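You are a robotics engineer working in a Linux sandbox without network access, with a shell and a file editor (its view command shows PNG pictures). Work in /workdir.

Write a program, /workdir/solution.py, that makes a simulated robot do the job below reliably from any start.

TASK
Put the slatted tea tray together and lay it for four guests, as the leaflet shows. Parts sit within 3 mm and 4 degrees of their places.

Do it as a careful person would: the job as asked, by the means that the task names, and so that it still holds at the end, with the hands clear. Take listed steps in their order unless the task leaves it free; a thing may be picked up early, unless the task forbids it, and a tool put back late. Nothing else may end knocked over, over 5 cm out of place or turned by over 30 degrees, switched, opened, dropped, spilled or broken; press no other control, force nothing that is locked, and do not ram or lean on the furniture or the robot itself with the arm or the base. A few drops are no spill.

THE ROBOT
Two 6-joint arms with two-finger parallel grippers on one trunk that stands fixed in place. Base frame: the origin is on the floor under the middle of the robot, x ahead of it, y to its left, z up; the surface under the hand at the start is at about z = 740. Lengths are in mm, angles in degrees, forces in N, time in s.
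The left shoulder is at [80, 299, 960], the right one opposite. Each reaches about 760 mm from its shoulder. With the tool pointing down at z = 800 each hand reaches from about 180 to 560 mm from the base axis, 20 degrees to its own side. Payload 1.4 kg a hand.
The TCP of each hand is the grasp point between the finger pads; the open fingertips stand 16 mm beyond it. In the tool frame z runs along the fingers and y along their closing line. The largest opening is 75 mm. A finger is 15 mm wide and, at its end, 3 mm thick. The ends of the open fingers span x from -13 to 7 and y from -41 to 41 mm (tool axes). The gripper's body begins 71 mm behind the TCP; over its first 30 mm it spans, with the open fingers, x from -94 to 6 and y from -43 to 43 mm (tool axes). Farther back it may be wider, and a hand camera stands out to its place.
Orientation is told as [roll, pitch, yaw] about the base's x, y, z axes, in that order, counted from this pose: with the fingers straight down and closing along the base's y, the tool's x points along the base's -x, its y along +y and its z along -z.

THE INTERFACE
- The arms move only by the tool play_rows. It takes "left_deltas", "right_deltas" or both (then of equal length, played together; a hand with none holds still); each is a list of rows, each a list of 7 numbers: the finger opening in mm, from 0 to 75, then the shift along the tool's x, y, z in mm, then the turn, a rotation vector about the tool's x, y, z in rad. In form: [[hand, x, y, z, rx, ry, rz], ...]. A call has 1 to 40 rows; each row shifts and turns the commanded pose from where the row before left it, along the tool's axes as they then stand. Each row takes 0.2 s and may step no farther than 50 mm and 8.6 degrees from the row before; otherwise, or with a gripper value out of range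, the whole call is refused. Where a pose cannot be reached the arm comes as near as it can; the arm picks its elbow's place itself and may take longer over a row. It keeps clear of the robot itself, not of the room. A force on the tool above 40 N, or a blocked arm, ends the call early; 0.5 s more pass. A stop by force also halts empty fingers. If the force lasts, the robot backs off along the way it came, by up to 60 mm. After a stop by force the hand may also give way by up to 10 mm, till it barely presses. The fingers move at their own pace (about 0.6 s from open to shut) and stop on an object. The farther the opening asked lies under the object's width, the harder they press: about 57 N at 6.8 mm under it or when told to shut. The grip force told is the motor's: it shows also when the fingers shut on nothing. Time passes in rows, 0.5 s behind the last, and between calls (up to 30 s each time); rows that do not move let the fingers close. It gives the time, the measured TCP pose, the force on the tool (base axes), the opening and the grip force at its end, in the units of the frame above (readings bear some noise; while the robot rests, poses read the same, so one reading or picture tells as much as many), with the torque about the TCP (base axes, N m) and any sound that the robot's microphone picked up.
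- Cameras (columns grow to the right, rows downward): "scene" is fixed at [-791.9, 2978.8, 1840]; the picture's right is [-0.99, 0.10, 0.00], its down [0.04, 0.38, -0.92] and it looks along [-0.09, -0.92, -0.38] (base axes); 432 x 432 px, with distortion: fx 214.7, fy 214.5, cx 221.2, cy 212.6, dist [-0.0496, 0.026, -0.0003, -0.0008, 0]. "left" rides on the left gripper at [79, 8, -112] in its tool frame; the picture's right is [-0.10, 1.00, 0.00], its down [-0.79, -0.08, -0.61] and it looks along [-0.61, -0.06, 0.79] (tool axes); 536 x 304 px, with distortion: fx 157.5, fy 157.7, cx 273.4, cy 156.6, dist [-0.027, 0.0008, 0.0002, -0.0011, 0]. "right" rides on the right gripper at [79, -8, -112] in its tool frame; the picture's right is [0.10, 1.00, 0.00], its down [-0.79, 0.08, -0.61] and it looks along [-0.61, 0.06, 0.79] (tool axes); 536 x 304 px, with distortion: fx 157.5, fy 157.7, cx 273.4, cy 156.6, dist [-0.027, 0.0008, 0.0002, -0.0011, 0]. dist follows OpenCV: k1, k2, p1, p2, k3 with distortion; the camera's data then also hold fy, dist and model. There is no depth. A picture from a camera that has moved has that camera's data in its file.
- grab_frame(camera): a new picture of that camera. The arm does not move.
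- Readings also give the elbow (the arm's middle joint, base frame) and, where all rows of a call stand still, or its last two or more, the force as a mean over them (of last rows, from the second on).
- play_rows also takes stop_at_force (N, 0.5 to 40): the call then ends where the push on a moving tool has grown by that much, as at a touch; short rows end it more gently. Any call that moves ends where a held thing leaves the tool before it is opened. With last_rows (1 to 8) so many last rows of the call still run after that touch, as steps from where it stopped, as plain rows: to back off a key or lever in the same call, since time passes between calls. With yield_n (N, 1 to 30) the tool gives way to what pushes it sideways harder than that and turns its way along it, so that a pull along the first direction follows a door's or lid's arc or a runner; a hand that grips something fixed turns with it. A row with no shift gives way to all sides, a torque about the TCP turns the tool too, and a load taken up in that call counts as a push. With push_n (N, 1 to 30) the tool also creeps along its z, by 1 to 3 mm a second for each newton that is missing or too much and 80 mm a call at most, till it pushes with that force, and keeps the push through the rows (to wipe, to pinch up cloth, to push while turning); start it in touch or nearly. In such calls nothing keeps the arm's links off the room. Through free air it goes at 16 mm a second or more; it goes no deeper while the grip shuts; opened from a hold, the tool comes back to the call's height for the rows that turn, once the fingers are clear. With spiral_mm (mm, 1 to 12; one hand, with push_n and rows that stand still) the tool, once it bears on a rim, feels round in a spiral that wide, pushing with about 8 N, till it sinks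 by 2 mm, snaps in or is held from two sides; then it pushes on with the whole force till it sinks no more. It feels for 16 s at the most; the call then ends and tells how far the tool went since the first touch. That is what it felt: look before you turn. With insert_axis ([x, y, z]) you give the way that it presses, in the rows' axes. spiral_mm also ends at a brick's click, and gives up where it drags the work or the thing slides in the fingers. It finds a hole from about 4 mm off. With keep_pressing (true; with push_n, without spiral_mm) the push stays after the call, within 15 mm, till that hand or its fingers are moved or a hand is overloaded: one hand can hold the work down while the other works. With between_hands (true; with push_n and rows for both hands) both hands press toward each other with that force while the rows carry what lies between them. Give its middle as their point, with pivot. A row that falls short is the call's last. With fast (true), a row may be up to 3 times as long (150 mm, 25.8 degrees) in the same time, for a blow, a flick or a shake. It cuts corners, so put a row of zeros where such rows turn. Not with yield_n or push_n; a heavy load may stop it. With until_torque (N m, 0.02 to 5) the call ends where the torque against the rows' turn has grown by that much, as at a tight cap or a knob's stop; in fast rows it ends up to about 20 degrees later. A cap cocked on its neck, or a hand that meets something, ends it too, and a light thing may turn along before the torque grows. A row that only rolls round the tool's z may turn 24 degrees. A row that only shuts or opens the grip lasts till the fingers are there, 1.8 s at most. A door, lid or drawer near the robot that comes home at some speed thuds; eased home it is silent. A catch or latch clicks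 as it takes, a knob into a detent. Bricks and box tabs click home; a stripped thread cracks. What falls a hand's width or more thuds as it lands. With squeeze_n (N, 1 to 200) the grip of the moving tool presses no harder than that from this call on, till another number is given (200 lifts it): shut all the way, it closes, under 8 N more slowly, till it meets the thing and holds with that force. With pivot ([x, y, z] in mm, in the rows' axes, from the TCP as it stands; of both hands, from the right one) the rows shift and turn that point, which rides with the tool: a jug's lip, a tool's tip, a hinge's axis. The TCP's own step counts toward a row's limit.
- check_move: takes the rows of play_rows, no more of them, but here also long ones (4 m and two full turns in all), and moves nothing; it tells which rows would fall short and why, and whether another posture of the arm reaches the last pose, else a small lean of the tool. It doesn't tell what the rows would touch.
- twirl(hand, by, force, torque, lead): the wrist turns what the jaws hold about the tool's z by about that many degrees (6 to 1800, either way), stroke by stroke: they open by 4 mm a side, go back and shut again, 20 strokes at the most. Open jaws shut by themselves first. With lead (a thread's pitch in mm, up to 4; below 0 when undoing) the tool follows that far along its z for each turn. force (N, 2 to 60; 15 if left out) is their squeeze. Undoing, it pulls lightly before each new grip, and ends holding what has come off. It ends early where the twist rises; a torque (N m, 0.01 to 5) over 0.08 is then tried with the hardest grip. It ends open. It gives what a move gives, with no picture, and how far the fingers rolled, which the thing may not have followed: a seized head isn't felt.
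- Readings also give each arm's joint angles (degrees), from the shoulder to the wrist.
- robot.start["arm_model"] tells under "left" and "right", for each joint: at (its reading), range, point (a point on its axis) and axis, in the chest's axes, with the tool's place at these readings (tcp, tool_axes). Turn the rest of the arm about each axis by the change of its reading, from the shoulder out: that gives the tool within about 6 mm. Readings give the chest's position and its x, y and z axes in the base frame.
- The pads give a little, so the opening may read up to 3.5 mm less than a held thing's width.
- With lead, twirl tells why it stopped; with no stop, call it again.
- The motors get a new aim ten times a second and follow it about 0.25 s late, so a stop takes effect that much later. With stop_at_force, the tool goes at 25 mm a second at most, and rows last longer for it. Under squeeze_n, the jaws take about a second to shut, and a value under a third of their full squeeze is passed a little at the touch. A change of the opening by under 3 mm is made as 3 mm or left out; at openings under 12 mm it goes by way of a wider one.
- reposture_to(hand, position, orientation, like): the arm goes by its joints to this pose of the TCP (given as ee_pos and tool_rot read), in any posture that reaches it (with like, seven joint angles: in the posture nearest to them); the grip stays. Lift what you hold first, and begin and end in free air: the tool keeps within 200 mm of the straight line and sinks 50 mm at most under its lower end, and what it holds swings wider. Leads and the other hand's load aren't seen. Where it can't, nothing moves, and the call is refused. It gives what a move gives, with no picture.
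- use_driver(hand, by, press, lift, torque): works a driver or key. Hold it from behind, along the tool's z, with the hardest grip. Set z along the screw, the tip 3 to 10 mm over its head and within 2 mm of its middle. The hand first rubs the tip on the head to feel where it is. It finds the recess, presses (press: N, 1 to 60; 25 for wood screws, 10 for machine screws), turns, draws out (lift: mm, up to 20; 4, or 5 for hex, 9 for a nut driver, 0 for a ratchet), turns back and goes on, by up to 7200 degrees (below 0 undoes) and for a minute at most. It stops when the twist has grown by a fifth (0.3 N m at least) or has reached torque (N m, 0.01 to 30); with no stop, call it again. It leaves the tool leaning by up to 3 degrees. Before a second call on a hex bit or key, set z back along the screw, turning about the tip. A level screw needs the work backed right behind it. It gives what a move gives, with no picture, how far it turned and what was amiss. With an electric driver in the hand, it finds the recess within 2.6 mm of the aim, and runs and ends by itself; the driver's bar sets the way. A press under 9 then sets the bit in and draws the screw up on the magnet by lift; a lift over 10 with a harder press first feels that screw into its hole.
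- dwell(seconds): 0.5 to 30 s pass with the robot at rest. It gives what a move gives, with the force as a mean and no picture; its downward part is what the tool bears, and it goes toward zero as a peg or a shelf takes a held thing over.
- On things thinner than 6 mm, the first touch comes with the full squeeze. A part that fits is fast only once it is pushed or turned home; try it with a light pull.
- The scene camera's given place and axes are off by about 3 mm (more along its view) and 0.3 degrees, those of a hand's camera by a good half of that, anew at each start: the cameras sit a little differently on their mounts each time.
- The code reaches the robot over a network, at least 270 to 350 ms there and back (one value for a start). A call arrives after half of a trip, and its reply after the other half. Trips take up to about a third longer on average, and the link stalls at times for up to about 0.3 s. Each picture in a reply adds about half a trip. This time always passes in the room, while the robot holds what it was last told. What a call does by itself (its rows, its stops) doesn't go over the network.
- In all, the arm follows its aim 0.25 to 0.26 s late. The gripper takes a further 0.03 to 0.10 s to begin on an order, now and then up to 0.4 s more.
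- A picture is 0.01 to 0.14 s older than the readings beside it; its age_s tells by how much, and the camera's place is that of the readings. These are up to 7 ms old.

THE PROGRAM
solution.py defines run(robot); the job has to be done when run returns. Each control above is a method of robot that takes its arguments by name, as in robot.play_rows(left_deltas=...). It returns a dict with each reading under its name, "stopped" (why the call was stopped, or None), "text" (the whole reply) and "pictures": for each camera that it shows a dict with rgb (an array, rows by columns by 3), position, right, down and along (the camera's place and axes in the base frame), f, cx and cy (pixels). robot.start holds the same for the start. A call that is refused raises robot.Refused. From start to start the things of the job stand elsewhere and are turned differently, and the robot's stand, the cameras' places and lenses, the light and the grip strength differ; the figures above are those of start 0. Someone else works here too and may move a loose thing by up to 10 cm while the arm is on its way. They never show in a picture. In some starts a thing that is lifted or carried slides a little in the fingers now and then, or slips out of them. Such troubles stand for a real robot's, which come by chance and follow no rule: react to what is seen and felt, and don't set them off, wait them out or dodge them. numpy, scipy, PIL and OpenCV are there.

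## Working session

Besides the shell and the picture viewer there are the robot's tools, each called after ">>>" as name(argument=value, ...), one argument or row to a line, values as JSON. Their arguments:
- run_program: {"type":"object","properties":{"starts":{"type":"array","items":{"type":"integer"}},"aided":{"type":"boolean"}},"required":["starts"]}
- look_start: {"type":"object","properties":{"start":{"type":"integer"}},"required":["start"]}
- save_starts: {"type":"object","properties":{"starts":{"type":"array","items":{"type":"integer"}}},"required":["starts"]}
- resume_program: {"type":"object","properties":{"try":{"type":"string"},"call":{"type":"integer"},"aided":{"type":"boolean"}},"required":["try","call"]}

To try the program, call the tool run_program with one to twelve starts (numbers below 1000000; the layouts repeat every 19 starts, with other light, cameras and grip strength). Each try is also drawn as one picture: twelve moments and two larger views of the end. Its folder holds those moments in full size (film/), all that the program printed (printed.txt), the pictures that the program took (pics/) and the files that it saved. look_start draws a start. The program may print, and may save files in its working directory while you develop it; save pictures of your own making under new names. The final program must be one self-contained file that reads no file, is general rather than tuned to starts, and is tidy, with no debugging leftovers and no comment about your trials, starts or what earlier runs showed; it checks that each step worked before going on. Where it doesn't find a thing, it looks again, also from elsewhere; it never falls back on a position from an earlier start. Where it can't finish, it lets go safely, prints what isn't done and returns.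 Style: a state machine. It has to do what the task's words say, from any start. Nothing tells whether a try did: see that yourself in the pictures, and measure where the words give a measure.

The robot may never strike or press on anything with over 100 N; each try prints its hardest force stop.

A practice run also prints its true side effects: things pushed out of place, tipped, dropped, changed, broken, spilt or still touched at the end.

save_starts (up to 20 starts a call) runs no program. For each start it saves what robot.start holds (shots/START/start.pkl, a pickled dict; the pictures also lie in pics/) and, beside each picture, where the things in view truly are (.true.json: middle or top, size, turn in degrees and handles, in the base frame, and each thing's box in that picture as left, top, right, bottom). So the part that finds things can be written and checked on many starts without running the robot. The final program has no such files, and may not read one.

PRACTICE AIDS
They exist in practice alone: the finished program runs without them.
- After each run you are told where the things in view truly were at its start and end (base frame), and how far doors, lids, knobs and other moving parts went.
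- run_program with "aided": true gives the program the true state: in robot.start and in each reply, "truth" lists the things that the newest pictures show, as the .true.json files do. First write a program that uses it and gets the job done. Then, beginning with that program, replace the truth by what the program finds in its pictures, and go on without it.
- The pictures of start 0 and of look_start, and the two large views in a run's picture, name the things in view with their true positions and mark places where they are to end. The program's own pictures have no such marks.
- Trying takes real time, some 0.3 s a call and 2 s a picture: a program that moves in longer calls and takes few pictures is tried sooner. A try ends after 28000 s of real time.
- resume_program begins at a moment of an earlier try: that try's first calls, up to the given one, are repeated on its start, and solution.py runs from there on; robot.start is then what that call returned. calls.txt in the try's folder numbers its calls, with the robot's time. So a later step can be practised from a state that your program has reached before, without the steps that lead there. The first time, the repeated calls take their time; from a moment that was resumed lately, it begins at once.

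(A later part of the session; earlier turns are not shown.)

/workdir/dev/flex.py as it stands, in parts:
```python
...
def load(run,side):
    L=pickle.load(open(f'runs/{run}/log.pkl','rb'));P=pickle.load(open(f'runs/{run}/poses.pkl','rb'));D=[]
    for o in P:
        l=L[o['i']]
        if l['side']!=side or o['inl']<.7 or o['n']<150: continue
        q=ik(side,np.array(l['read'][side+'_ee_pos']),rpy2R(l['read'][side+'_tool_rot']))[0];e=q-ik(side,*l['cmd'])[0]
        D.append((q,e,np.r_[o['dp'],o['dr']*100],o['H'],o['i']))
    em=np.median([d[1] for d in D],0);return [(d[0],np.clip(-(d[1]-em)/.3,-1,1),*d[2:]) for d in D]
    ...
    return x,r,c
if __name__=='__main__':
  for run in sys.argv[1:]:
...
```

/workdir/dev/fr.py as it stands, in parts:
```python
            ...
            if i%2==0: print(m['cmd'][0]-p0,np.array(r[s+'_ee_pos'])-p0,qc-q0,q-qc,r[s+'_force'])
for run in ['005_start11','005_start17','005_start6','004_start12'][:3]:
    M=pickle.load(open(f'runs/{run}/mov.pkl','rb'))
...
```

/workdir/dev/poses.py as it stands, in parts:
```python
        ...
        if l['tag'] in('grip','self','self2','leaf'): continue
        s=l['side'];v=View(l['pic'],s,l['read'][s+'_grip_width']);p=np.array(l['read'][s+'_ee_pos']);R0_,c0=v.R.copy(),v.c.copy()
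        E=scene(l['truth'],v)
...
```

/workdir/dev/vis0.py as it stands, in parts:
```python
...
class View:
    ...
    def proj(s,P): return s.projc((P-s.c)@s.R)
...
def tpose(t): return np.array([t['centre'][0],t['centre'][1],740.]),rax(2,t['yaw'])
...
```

```bash
cd /workdir; cat > dev/ortho.py <<'E'
from vis0 import *
def getview(run,i,cache={}):
    if run not in cache: cache[run]=(pickle.load(open(f'runs/{run}/log.pkl','rb')),{o['i']:o for o in pickle.load(open(f'runs/{run}/poses.pkl','rb'))})
    L,P=cache[run];l=L[i];v=View(l['pic'],l['side'],l['read'][l['side']+'_grip_width'])
    if i in P: v.R,v.c=P[i]['R'],P[i]['c']
    return v,l,P.get(i)
def ortho(v,pos,R,z,xr,yr,S=4,gamma=.6):
    gx,gy=np.meshgrid(np.arange(xr[0],xr[1],1/S),np.arange(yr[1],yr[0],-1/S));P=np.stack([gx,gy,gx*0+z],-1)@R.T+pos
    u=v.proj(P).astype(np.float32);im=cv2.remap(v.img,u[...,0],u[...,1],cv2.INTER_CUBIC);im=np.ascontiguousarray((255*np.clip(im/200,0,1)**gamma).astype(np.uint8)[:,:,::-1])
    for x in range(-200,200,10):
        if xr[0]<x<xr[1]: X=int((x-xr[0])*S);cv2.line(im,(X,0),(X,6),(0,255,255));x%20 or cv2.putText(im,str(x),(X-12,18),0,.4,(0,255,255))
    for y in range(-200,200,10):
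        if yr[0]<y<yr[1]: Y=int((yr[1]-y)*S);cv2.line(im,(0,Y),(6,Y),(0,255,255));cv2.putText(im,str(y),(8,Y+4),0,.4,(0,255,255))
    return im
if __name__=='__main__':
    ims=[]
    for i,z,yr in [(26,48,(-95,-55)),(27,48,(-95,-55)),(23,48,(55,95)),(30,48,(55,95)),(30,48,(-95,-55)),(30,36,(55,95)),(30,36,(-95,-55)),(32,42,(55,95))]:
        v,l,o=getview('004_start12',i);t=[t for t in l['truth'] if 'frame' in t['name']][0];print(i,o['inl'],o['n'],(v.c-tpose(t)[0])@tpose(t)[1])
        ims.append(ortho(v,*tpose(t),z,(-145,145),yr,5.5))
    cv2.imwrite('v/a.png',np.vstack(ims))
E
python3 dev/ortho.py
```

```text
26 0.9742710120068611 583 [-67.4  -84.46 202.58]
27 0.8975265017667845 566 [ 50.51 -83.15 203.56]
23 0.9740518962075848 501 [ -3.8  -25.49 229.27]
30 0.4881889763779528 127 [ -6.32  -8.96 216.83]
30 0.4881889763779528 127 [ -6.32  -8.96 216.83]
30 0.4881889763779528 127 [ -6.32  -8.96 216.83]
30 0.4881889763779528 127 [ -6.32  -8.96 216.83]
32 0.9299363057324841 314 [-12.82  -0.66 206.17]
```

View /workdir/v/a.png

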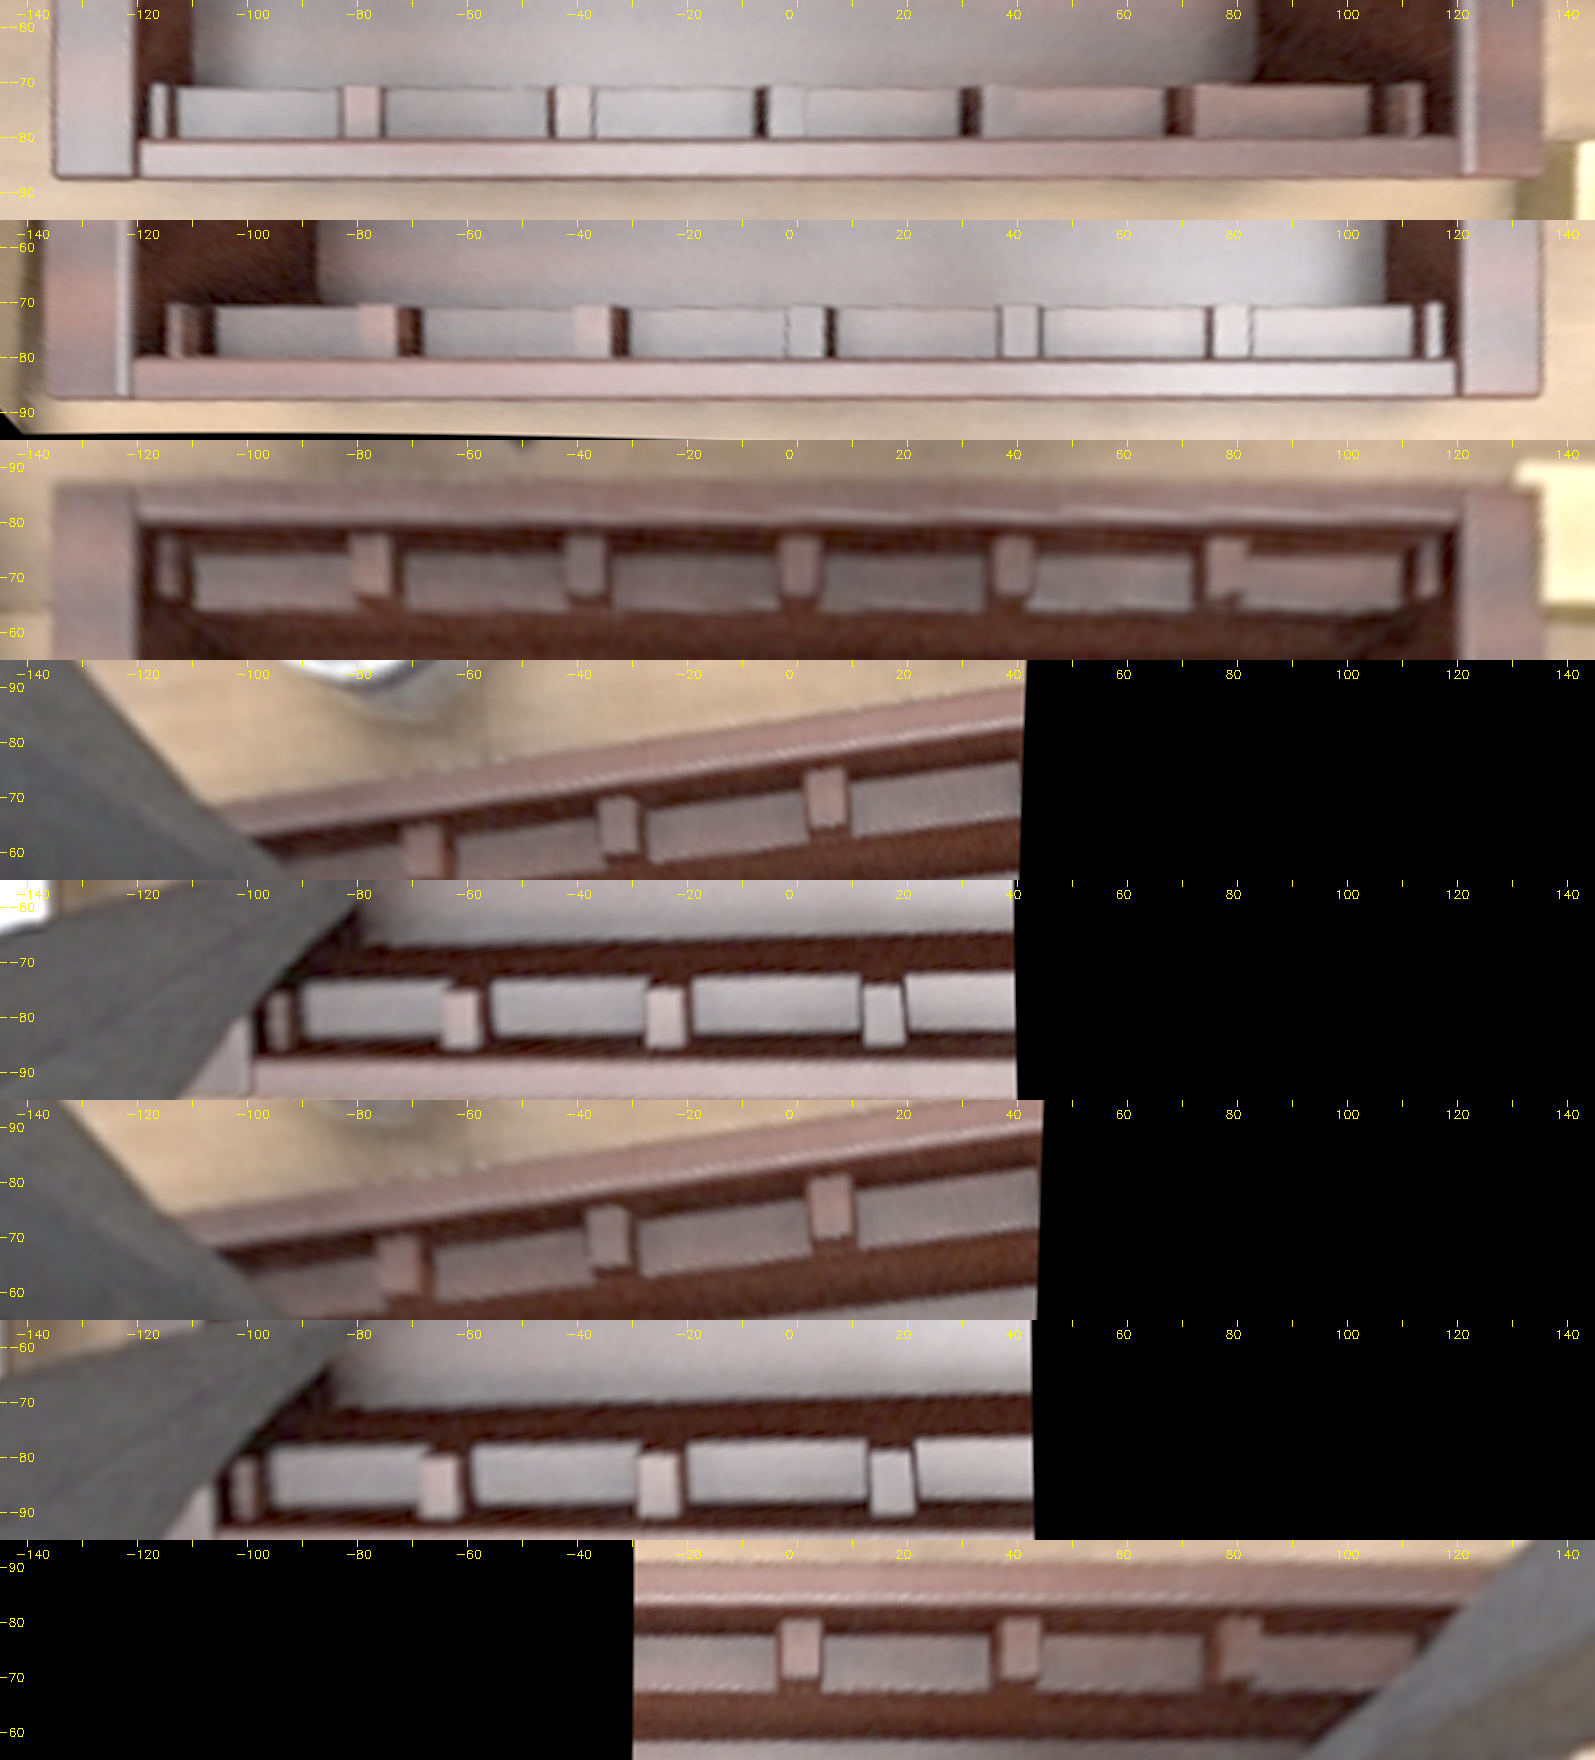

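```bash
cd /workdir && ls && ls dev runs && cat dev/kin.py dev/exlib.py
```

```text
dev
list_truth.py
mont.py
pics
runs
shots
show.py
showlog.py
solution.py
start0
v
dev:
base.py
crops.py
ex1.py
ex2.py
ex3.py
ex4.py
exlib.py
flex.py
fr.py
kfit.py
kin.py
leaf.py
leaf2.py
ortho.py
poses.py
selfv.py
t1.py
vis0.py

runs:
002_start4
003_start0
004_start12
005_start11
005_start17
005_start6
006_start17
import numpy as np, pickle, time
from scipy.spatial.transform import Rotation as Rot
R0=np.diag([-1.,1.,-1.])
SIGN={'left':1,'right':-1}
L1,L2,L3,BEND,TOOL=264.,252.24,74.2,13.72,np.array([44.,0,166.1])
QMIN=np.array([-148,-88,2,-88,2,-118.]);QMAX=np.array([173,118,175,88,178,118.])
def rax(i,deg):
    a=np.radians(deg);c,s=np.cos(a),np.sin(a);R=np.zeros(np.shape(a)+(3,3));j,k=(i+1)%3,(i+2)%3
    R[...,i,i]=1;R[...,j,j]=c;R[...,k,k]=c;R[...,k,j]=s;R[...,j,k]=-s
    return R
def rpy2R(r): return rax(2,r[2])@rax(1,r[1])@rax(0,r[0])@R0
def R2rpy(R): return Rot.from_matrix(R@R0.T).as_euler('xyz',degrees=True)
def fk(side,q):
    s=SIGN[side];A=rax(2,-s*q[0]);a,b=np.radians([q[1],q[1]+q[2]-BEND]);B=A@rax(1,q[1]+q[2]+q[3]-180)
    W=np.array([60,300*s,960])+A@[20+L1*np.sin(a)+L2*np.sin(b),0,L1*np.cos(a)+L2*np.cos(b)]-L3*B[:,2]
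    R=B@rax(0,s*(q[4]-90))@rax(2,s*q[5])@R0
    return W+R@TOOL,R
def ik(side,p,R):
    s=SIGN[side];W=p-R@TOOL-[60,300*s,960];az=np.degrees(np.arctan2(W[...,1],W[...,0]))
    M=rax(2,-az)@R@R0;c=np.arctan2(M[...,0,2],M[...,2,2]);u=-np.arcsin(np.clip(M[...,1,2],-1,1));v=np.arctan2(M[...,1,0],M[...,1,1])
    r=np.hypot(W[...,0],W[...,1])+L3*np.sin(c)-20;z=W[...,2]+L3*np.cos(c);d=np.hypot(r,z)
    e=np.arccos(np.clip((d*d-L1*L1-L2*L2)/(2*L1*L2),-1,1));a=np.arctan2(r,z)-np.arctan2(L2*np.sin(e),L1+L2*np.cos(e))
    a,e,c,u,v=map(np.degrees,(a,e,c,u,v))
    q=np.stack([-s*az,a,e+BEND,c+180-a-e-BEND,90+s*u,s*v],-1)
    return q,np.minimum(L1+L2-d,np.minimum(q-QMIN,QMAX-q).min(-1))
LOG=[];MOV=[]
class Arm:
    def __init__(s,robot,side):
        s.r=robot;s.side=side
        st=robot.start;s.o=st
        s.p=np.array(st[side+'_ee_pos'],float);s.R=rpy2R(st[side+'_tool_rot']);s.g=75
    def rows(s,p,R,g=None,step=40,ang=7):
        g=s.g if g is None else g
        q0=ik(s.side,s.p,s.R)[0];q1=ik(s.side,p,R)[0]
        n=1
        while True:
            P=[(s.p,s.R)]+[fk(s.side,q0+(q1-q0)*i/n) for i in range(1,n)]+[(p,R)]
            rows=[[float(g)]+(a[1].T@(b[0]-a[0])).tolist()+Rot.from_matrix(a[1].T@b[1]).as_rotvec().tolist() for a,b in zip(P,P[1:])]
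            r=np.array(rows)
            if np.linalg.norm(r[:,1:4],axis=1).max()<=step and np.degrees(np.linalg.norm(r[:,4:],axis=1).max())<=ang: break
            n+=1
        s.p=np.array(p,float);s.R=R;s.g=g
        return rows
    def ok(s,p,R,m=3): return ik(s.side,np.array(p,float),R)[1]>m
    def go(s,p,R,g=None,tag='',still=1,step=40,**k):
        if np.shape(R)==(3,): R=rpy2R(R)
        if not s.ok(p,R,0.5): print('skip',np.round(p),R2rpy(R).round()); return None
        rows=s.rows(np.array(p,float),R,g,step)
        rows+=[[s.g,0,0,0,0,0,0]]*still
        o=s.r.play_rows(**{s.side+'_deltas':rows},**k)
        s.o=o
        MOV.append(dict(side=s.side,tag=tag,cmd=(s.p,s.R),g=s.g,t=o['time'],stopped=o['stopped'],read={k:v for k,v in o.items() if k.startswith(s.side+'_')}))
        if o['stopped']: print(s.side,'cmd',np.round(s.p,1),'got',o[s.side+'_ee_pos'],o[s.side+'_tool_rot'],o['stopped'])
        return o
    def pic(s,tag='',other=None):
        o=s.r.grab_frame(camera=s.side)
        LOG.append(dict(side=s.side,tag=tag,pic=o['pictures'][s.side],truth=o.get('truth'),read={k:v for k,v in s.o.items() if k.startswith(('left_','right_'))},cmd=(s.p,s.R),mov=len(MOV)-1))
        for t in o.get('truth') or []:
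            if not any(u['name']==t['name'] and u['centre']==t['centre'] for u in TR): TR.append(t)
        return o
    def shot(s,p,R,tag='',g=None):
        if s.go(p,R,g,tag): return s.pic(tag)
    def az(s,p): return np.degrees(np.arctan2(p[1]-300*SIGN[s.side],p[0]-60))
    def tilted(s,p,yaw,t0=0,t1=50):
        a=s.az(p)
        for t in range(t0,t1+1,3):
            R=rax(2,a)@rax(1,-t)@rax(2,yaw)@R0
            if s.ok(p,R,8): return R
TR=[]
def find(name): return [t for t in TR if t['name']==name]
def save(): pickle.dump(LOG,open('log.pkl','wb'));pickle.dump(MOV,open('mov.pkl','wb'))
```

```bash
cd /workdir && cat dev/vis0.py && cat dev/ortho.py && cat showlog.py && cat dev/ex4.py
```

```text
import sys;sys.path.insert(0,'/workdir/dev')
from kin import *
import cv2
np.set_printoptions(linewidth=200,suppress=True,precision=2)
def rotv(v): return Rot.from_rotvec(v).as_matrix()
class View:
    def __init__(s,pic,side,opening=75):
        s.p=pic;s.side=side;s.img=pic['rgb'].astype(np.float32);s.img*=110/s.img[:200].mean()
        s.R=Rot.from_matrix(np.c_[pic['right'],pic['down'],pic['along']]).as_matrix();s.c=np.array(pic['position'],float)
        s.sm=cv2.GaussianBlur(s.img,(0,0),.6)
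        m=np.zeros((304,536),np.uint8);k=(75-opening)/40
        for poly in ([(232+21*k,134),(160+36*k,212),(197,256),(240+21*k,256),(239+21*k,140)],[(317-23*k,127),(312-23*k,134),(322-23*k,256),(378,256),(406-42*k,212),(382-36*k,178)],[(277-38*k,207),(350,203),(375,268),(336,304),(226,304),(193,262),(203,229),(277-38*k,226)]):
            q=np.array(poly,float)
            if side=='right': q[:,0]=548.5-q[:,0];q[:,1]-=1
            cv2.fillPoly(m,[q.round().astype(np.int32)],1)
        s.mask=cv2.dilate(m,np.ones((7,7)))
    def projc(s,Q):
        p=s.p;z=np.maximum(Q[...,2],1e-3);x=Q[...,0]/z;y=Q[...,1]/z;r2=np.minimum(x*x+y*y,8);k1,k2,p1,p2,_=p['dist'];k=1+k1*r2+k2*r2*r2
        return np.stack([p['f']*(x*k+2*p1*x*y+p2*(r2+2*x*x))+p['cx'],p['fy']*(y*k+p1*(r2+2*y*y)+2*p2*x*y)+p['cy']],-1)
    def proj(s,P): return s.projc((P-s.c)@s.R)
    def ray(s,uv):
        p=s.p;K=np.array([[p['f'],0,p['cx']],[0,p['fy'],p['cy']],[0,0,1]])
        q=cv2.undistortPoints(np.array(uv,float).reshape(-1,1,2),K,p['dist'])[:,0];return np.c_[q,np.ones(len(q))]@s.R.T
    def onz(s,uv,z):
        d=s.ray(uv);return s.c+d*((z-s.c[2])/d[:,2])[:,None]
    def free(s,P):
        uv=s.proj(P);ok=((P-s.c)@s.R[:,2]>20)&(uv[:,0]>3)&(uv[:,0]<532)&(uv[:,1]>3)&(uv[:,1]<300)
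        i=np.clip(uv.round(),0,[535,303]).astype(int);return ok&(s.mask[i[:,1],i[:,0]]==0)
    def normals(s,E):
        uv=s.proj(E['P']);t=s.proj(E['P']+.1*E['T'])-uv;o=s.proj(E['P']+.1*E['O'])-uv
        n=np.c_[t[:,1],-t[:,0]];n/=np.linalg.norm(n,axis=1)[:,None]+1e-12;n*=np.where((n*o).sum(1)<0,-1,1)[:,None];return uv,n
    def measure(s,E,rng,thr=2.5):
        uv,n=s.normals(E);d=np.arange(-rng-1,rng+1.01,.5);t=np.c_[n[:,1],-n[:,0]]
        pr=0
        for k in(-1,0,1):
            g=(uv[:,None]+d[None,:,None]*n[:,None]+k*t[:,None]).astype(np.float32);pr=pr+cv2.remap(s.sm,g[...,0],g[...,1],cv2.INTER_CUBIC,borderMode=cv2.BORDER_REPLICATE)/3
        gr=pr[:,:-2]-pr[:,2:];W=E['W'];r=np.where(W.any(1)[:,None],(gr*W[:,None]).sum(2),np.linalg.norm(gr,axis=2)*.6)
        m=r[:,1:-1];pk=(m>=r[:,:-2])&(m>r[:,2:]);dd=d[2:-2]
        k=np.argmax(np.where(pk,m,0)*np.exp(-.5*(dd/rng/.8)**2),1);i=np.arange(len(k));a,b,c=r[i,k],r[i,k+1],r[i,k+2]
        off=dd[k]+.25*(a-c)/np.minimum(a-2*b+c,-1e-6)
        return uv,n,off,np.where(pk[i,k]&(b>thr),b,0)
def cat(Es): return {k:np.concatenate([e[k] for e in Es]) for k in Es[0]}
def sel(E,m): return {k:v[m] for k,v in E.items()}
def seg(a,b,o,w,step=4,trim=2.5,g=0):
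    a,b=np.array(a,float),np.array(b,float);l=np.linalg.norm(b-a);n=max(1,int(round((l-2*trim)/step))+1);t=np.linspace(trim,l-trim,n)/l if n>1 else np.array([.5])
    return dict(P=a+t[:,None]*(b-a),T=np.tile((b-a)/l,(n,1)),O=np.tile(np.array(o,float),(n,1)),W=np.tile(np.array(w,float),(n,1)),g=np.full(n,g))
def rect(x,y,z,w,step=4,trim=2.5,g=0):
    return cat([seg([-x,s*y,z],[x,s*y,z],[0,s,0],w,step,trim,g) for s in(1,-1)]+[seg([s*x,-y,z],[s*x,y,z],[s,0,0],w,step,trim,g+1) for s in(1,-1)])
def ring(r,z,w,n=40,g=0):
    a=np.linspace(0,2*np.pi,n,endpoint=False);O=np.c_[np.cos(a),np.sin(a),0*a]
    return dict(P=O*r+[0,0,z],T=np.c_[-O[:,1],O[:,0],0*a],O=O,W=np.tile(np.array(w,float),(n,1)),g=np.full(n,g))
def place(E,pos,R): return dict(E,P=E['P']@R.T+pos,T=E['T']@R.T,O=E['O']@R.T)
def tpose(t): return np.array([t['centre'][0],t['centre'][1],740.]),rax(2,t['yaw'])
def blocked(c,P,t,grow=0):
    pos,R=tpose(t);o=(c-pos)@R;d=(P-c)@R;h=np.array(t['size'])/2+grow;d=np.where(np.abs(d)<1e-9,1e-9,d)
    a=(np.array([-h[0],-h[1],0])-o)/d;b=(np.array([h[0],h[1],2*h[2]])-o)/d
    t0=np.minimum(a,b).max(1);t1=np.maximum(a,b).min(1);return (t0<t1)&(t0<.995)&(t1>0)
WS,WF,WC=(.4,.7,-.7),(-.3,-.9,.7),(-.6,0,.9)
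def model(t,v):
    n=t['name'];pos,R=tpose(t);c=(v.c-pos)@R
    if n=='slat': return place(rect(15,79,12,WS),pos,R)
    if n=='tea tray frame':
        E=rect(136,88,48,WF);E=sel(E,((c-E['P'])*E['O']).sum(1)<0);return place(E,pos,R)
    if n=='drip pan':
        E=rect(117,67,14,WC,trim=14);E=sel(E,((c-E['P'])*E['O']).sum(1)<0);return None
    if n=='tasting cup':
        E=ring(23.7,31,WC,24);E=sel(E,((c-E['P'])*E['O']).sum(1)<.2*c[2]);return place(E,pos,R)
def scene(T,v,mod=model):
    Es=[]
    for i,t in enumerate(T):
        E=mod(t,v)
        if E is None: continue
        E['obj']=np.full(len(E['P']),i);ok=v.free(E['P'])&(np.linalg.norm(E['P']-v.c,axis=1)<650)
        for j,u in enumerate(T):
            if j!=i and u['name']!='leaflet': ok&=~blocked(v.c,E['P'],u,1)
        Es.append(sel(E,ok))
    return cat(Es)
def coarse(v,E,piv,lim=7):
    uv,n=v.normals(E);best=[]
    sm=cv2.GaussianBlur(v.img,(0,0),1.8);gx=cv2.Sobel(sm,-1,1,0)/8;gy=cv2.Sobel(sm,-1,0,1)/8
    k=np.arange(0,len(uv),max(1,len(uv)//200));P=E['P'][k];n=n[k];W=E['W'][k]
    g=np.radians(np.arange(-lim,lim+.01,1.));G=np.stack(np.meshgrid(g,g,g),-1).reshape(-1,3);Rs=rotv(G)
    Q=np.einsum('nj,mjk->mnk',P-piv,Rs@v.R)+(piv-v.c)@v.R;u=v.projc(Q).astype(np.float32)
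    r=-((cv2.remap(gx,u[...,0],u[...,1],1)*W).sum(2)*n[:,0]+(cv2.remap(gy,u[...,0],u[...,1],1)*W).sum(2)*n[:,1])
    b=np.clip(r,-2,6).sum(1).argmax();v.R=Rs[b]@v.R;v.c=piv+Rs[b]@(v.c-piv)
def jac(v,P,n):
    uv=v.proj(P);G=np.stack([((v.proj(P+.01*e)-uv)*n).sum(1)/.01 for e in np.eye(3)],1);return G
def refine(v,T,piv,mod=model,sched=(6,5,4,3,3,2,2,1.5,1.5)):
    for rng in sched:
        E=scene(T,v,mod)
        if len(E['P'])<20: return None
        uv,n,off,st=v.measure(E,rng);G=jac(v,E['P'],n);J=-np.c_[G,np.cross(E['P']-piv,G)/100]
        x=np.zeros(6)
        for k in range(3):
            r=off-J@x;w=(st>0)/(1+(r/(rng/4))**2)**1.5;H=J.T@(J*w[:,None])+np.eye(6)*.02;x=np.linalg.solve(H,J.T@(w*off))
        D=rotv(x[3:]/100);v.R=D@v.R;v.c=piv+D@(v.c-piv)+x[:3]
    r=off-J@x;inl=(st>0)&(np.abs(r)<.8)
    return dict(n=len(r),inl=inl.mean(),rms=r[inl].std(),H=H,E=E,off=r,st=st)
def draw(v,E,sc=3,col=(0,255,0),im=None):
    if im is None: im=cv2.resize(np.clip(v.img[:,:,::-1],0,255).astype(np.uint8),None,fx=sc,fy=sc,interpolation=cv2.INTER_CUBIC)
    for u in v.proj(E['P']): cv2.circle(im,tuple(((u+.5)*sc*8-4).astype(int)),6,col,-1,cv2.LINE_AA,3)
    return im
from vis0 import *
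def getview(run,i,cache={}):
    if run not in cache: cache[run]=(pickle.load(open(f'runs/{run}/log.pkl','rb')),{o['i']:o for o in pickle.load(open(f'runs/{run}/poses.pkl','rb'))})
    L,P=cache[run];l=L[i];v=View(l['pic'],l['side'],l['read'][l['side']+'_grip_width'])
    if i in P: v.R,v.c=P[i]['R'],P[i]['c']
    return v,l,P.get(i)
def ortho(v,pos,R,z,xr,yr,S=4,gamma=.6):
    gx,gy=np.meshgrid(np.arange(xr[0],xr[1],1/S),np.arange(yr[1],yr[0],-1/S));P=np.stack([gx,gy,gx*0+z],-1)@R.T+pos
    u=v.proj(P).astype(np.float32);im=cv2.remap(v.img,u[...,0],u[...,1],cv2.INTER_CUBIC);im=np.ascontiguousarray((255*np.clip(im/200,0,1)**gamma).astype(np.uint8)[:,:,::-1])
    for x in range(-200,200,10):
        if xr[0]<x<xr[1]: X=int((x-xr[0])*S);cv2.line(im,(X,0),(X,6),(0,255,255));x%20 or cv2.putText(im,str(x),(X-12,18),0,.4,(0,255,255))
    for y in range(-200,200,10):
        if yr[0]<y<yr[1]: Y=int((yr[1]-y)*S);cv2.line(im,(0,Y),(6,Y),(0,255,255));cv2.putText(im,str(y),(8,Y+4),0,.4,(0,255,255))
    return im
if __name__=='__main__':
    ims=[]
    for i,z,yr in [(26,48,(-95,-55)),(27,48,(-95,-55)),(23,48,(55,95)),(30,48,(55,95)),(30,48,(-95,-55)),(30,36,(55,95)),(30,36,(-95,-55)),(32,42,(55,95))]:
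        v,l,o=getview('004_start12',i);t=[t for t in l['truth'] if 'frame' in t['name']][0];print(i,o['inl'],o['n'],(v.c-tpose(t)[0])@tpose(t)[1])
        ims.append(ortho(v,*tpose(t),z,(-145,145),yr,5.5))
    cv2.imwrite('v/a.png',np.vstack(ims))
import sys,cv2,numpy as np,pickle
# showlog log out scale ncol idx... [crop=x0,y0,x1,y1 in flipped picture]
L=pickle.load(open(sys.argv[1],'rb'));out=sys.argv[2];sc=float(sys.argv[3]);nc=int(sys.argv[4])
ims=[];crop=None
for a in sys.argv[5:]:
    if a.startswith('crop='): crop=[int(x) for x in a[5:].split(',')];continue
    im=np.ascontiguousarray(L[int(a)]['pic']['rgb'][::-1,::-1,::-1])
    if crop: im=im[crop[1]:crop[3],crop[0]:crop[2]]
    im=cv2.resize(im,None,fx=sc,fy=sc,interpolation=cv2.INTER_CUBIC)
    cv2.putText(im,a,(5,20),0,0.6,(0,255,255),2)
    ims.append(im)
while len(ims)%nc: ims.append(ims[0]*0)
cv2.imwrite(out,np.vstack([np.hstack(ims[i:i+nc]) for i in range(0,len(ims),nc)]))
def run(robot):
    TR.extend(robot.start['truth'])
    L,Rr=Arm(robot,'left'),Arm(robot,'right')
    print(robot.check_move(left_deltas=[[75,0,0,10,0,0,0]])['text'])
    print(robot.check_move(left_deltas=[[75,-600,0,10,0,0,0]])['text'])
    Rr.go([330,-210,1060],[0,-70,75])
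    for p,r,g in [([340,10,930],[0,0,0],75),([340,10,930],[0,0,0],30),([340,10,930],[0,0,0],0),([340,-20,930],[0,0,-45],30),([340,-20,930],[0,0,-90],75),([340,-20,930],[0,0,-90],30),([340,-20,930],[0,0,-90],0),([340,0,930],[0,0,45],75),([340,10,930],[0,0,0],75)]:
        if L.go(p,r,g,still=4): Rr.o=L.o;Rr.pic('grip');L.pic('self')
    Rr.go([330,-300,1000],[0,-30,30])
    L.go([300,300,1000],[0,-50,0])
    for g in [75,65,55,45,35,25,15,5,0]:
        L.go(L.p,L.R,g,still=4);L.pic('self2');print(g,L.o['left_grip_width'])
    Rr.go([400,-300,1000],[0,-60,0])
    for g in [75,65,55,45,35,25,15,5,0]:
        Rr.go(Rr.p,Rr.R,g,still=4);Rr.pic('self2')
    o=robot.reposture_to(hand='right',position=[400,-400,900],orientation=[0,0,0]);print(o['text'])
    Rr.p=np.array([400,-400,900.]);Rr.R=R0
    Rr.go([400,-60,860],R0,20)
    for z in [800,780,770,765,760,756,752,748,744,740,735,730,740,750,760,770,780]:
        o=Rr.go([400,-60,z],R0,20,still=2);print(z,o['right_ee_pos'],o['right_tool_rot'],o['right_force'])
        if z in(780,760,748,730):Rr.pic('touch')
    o=robot.play_rows(right_deltas=[[20,0,0,5,0,0,0]]*12,stop_at_force=5);print(o['text'])
    for k in range(3):
        o=robot.play_rows(right_deltas=[[20,0,0,0,0,0,0]]*2);print(o['right_ee_pos'],o['right_tool_rot'],o['right_force'])
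    o=robot.play_rows(right_deltas=[[20,0,0,-20,0,0,0]]*2);print(o['right_ee_pos'],o['right_tool_rot'],o['right_force'])
    save()
```

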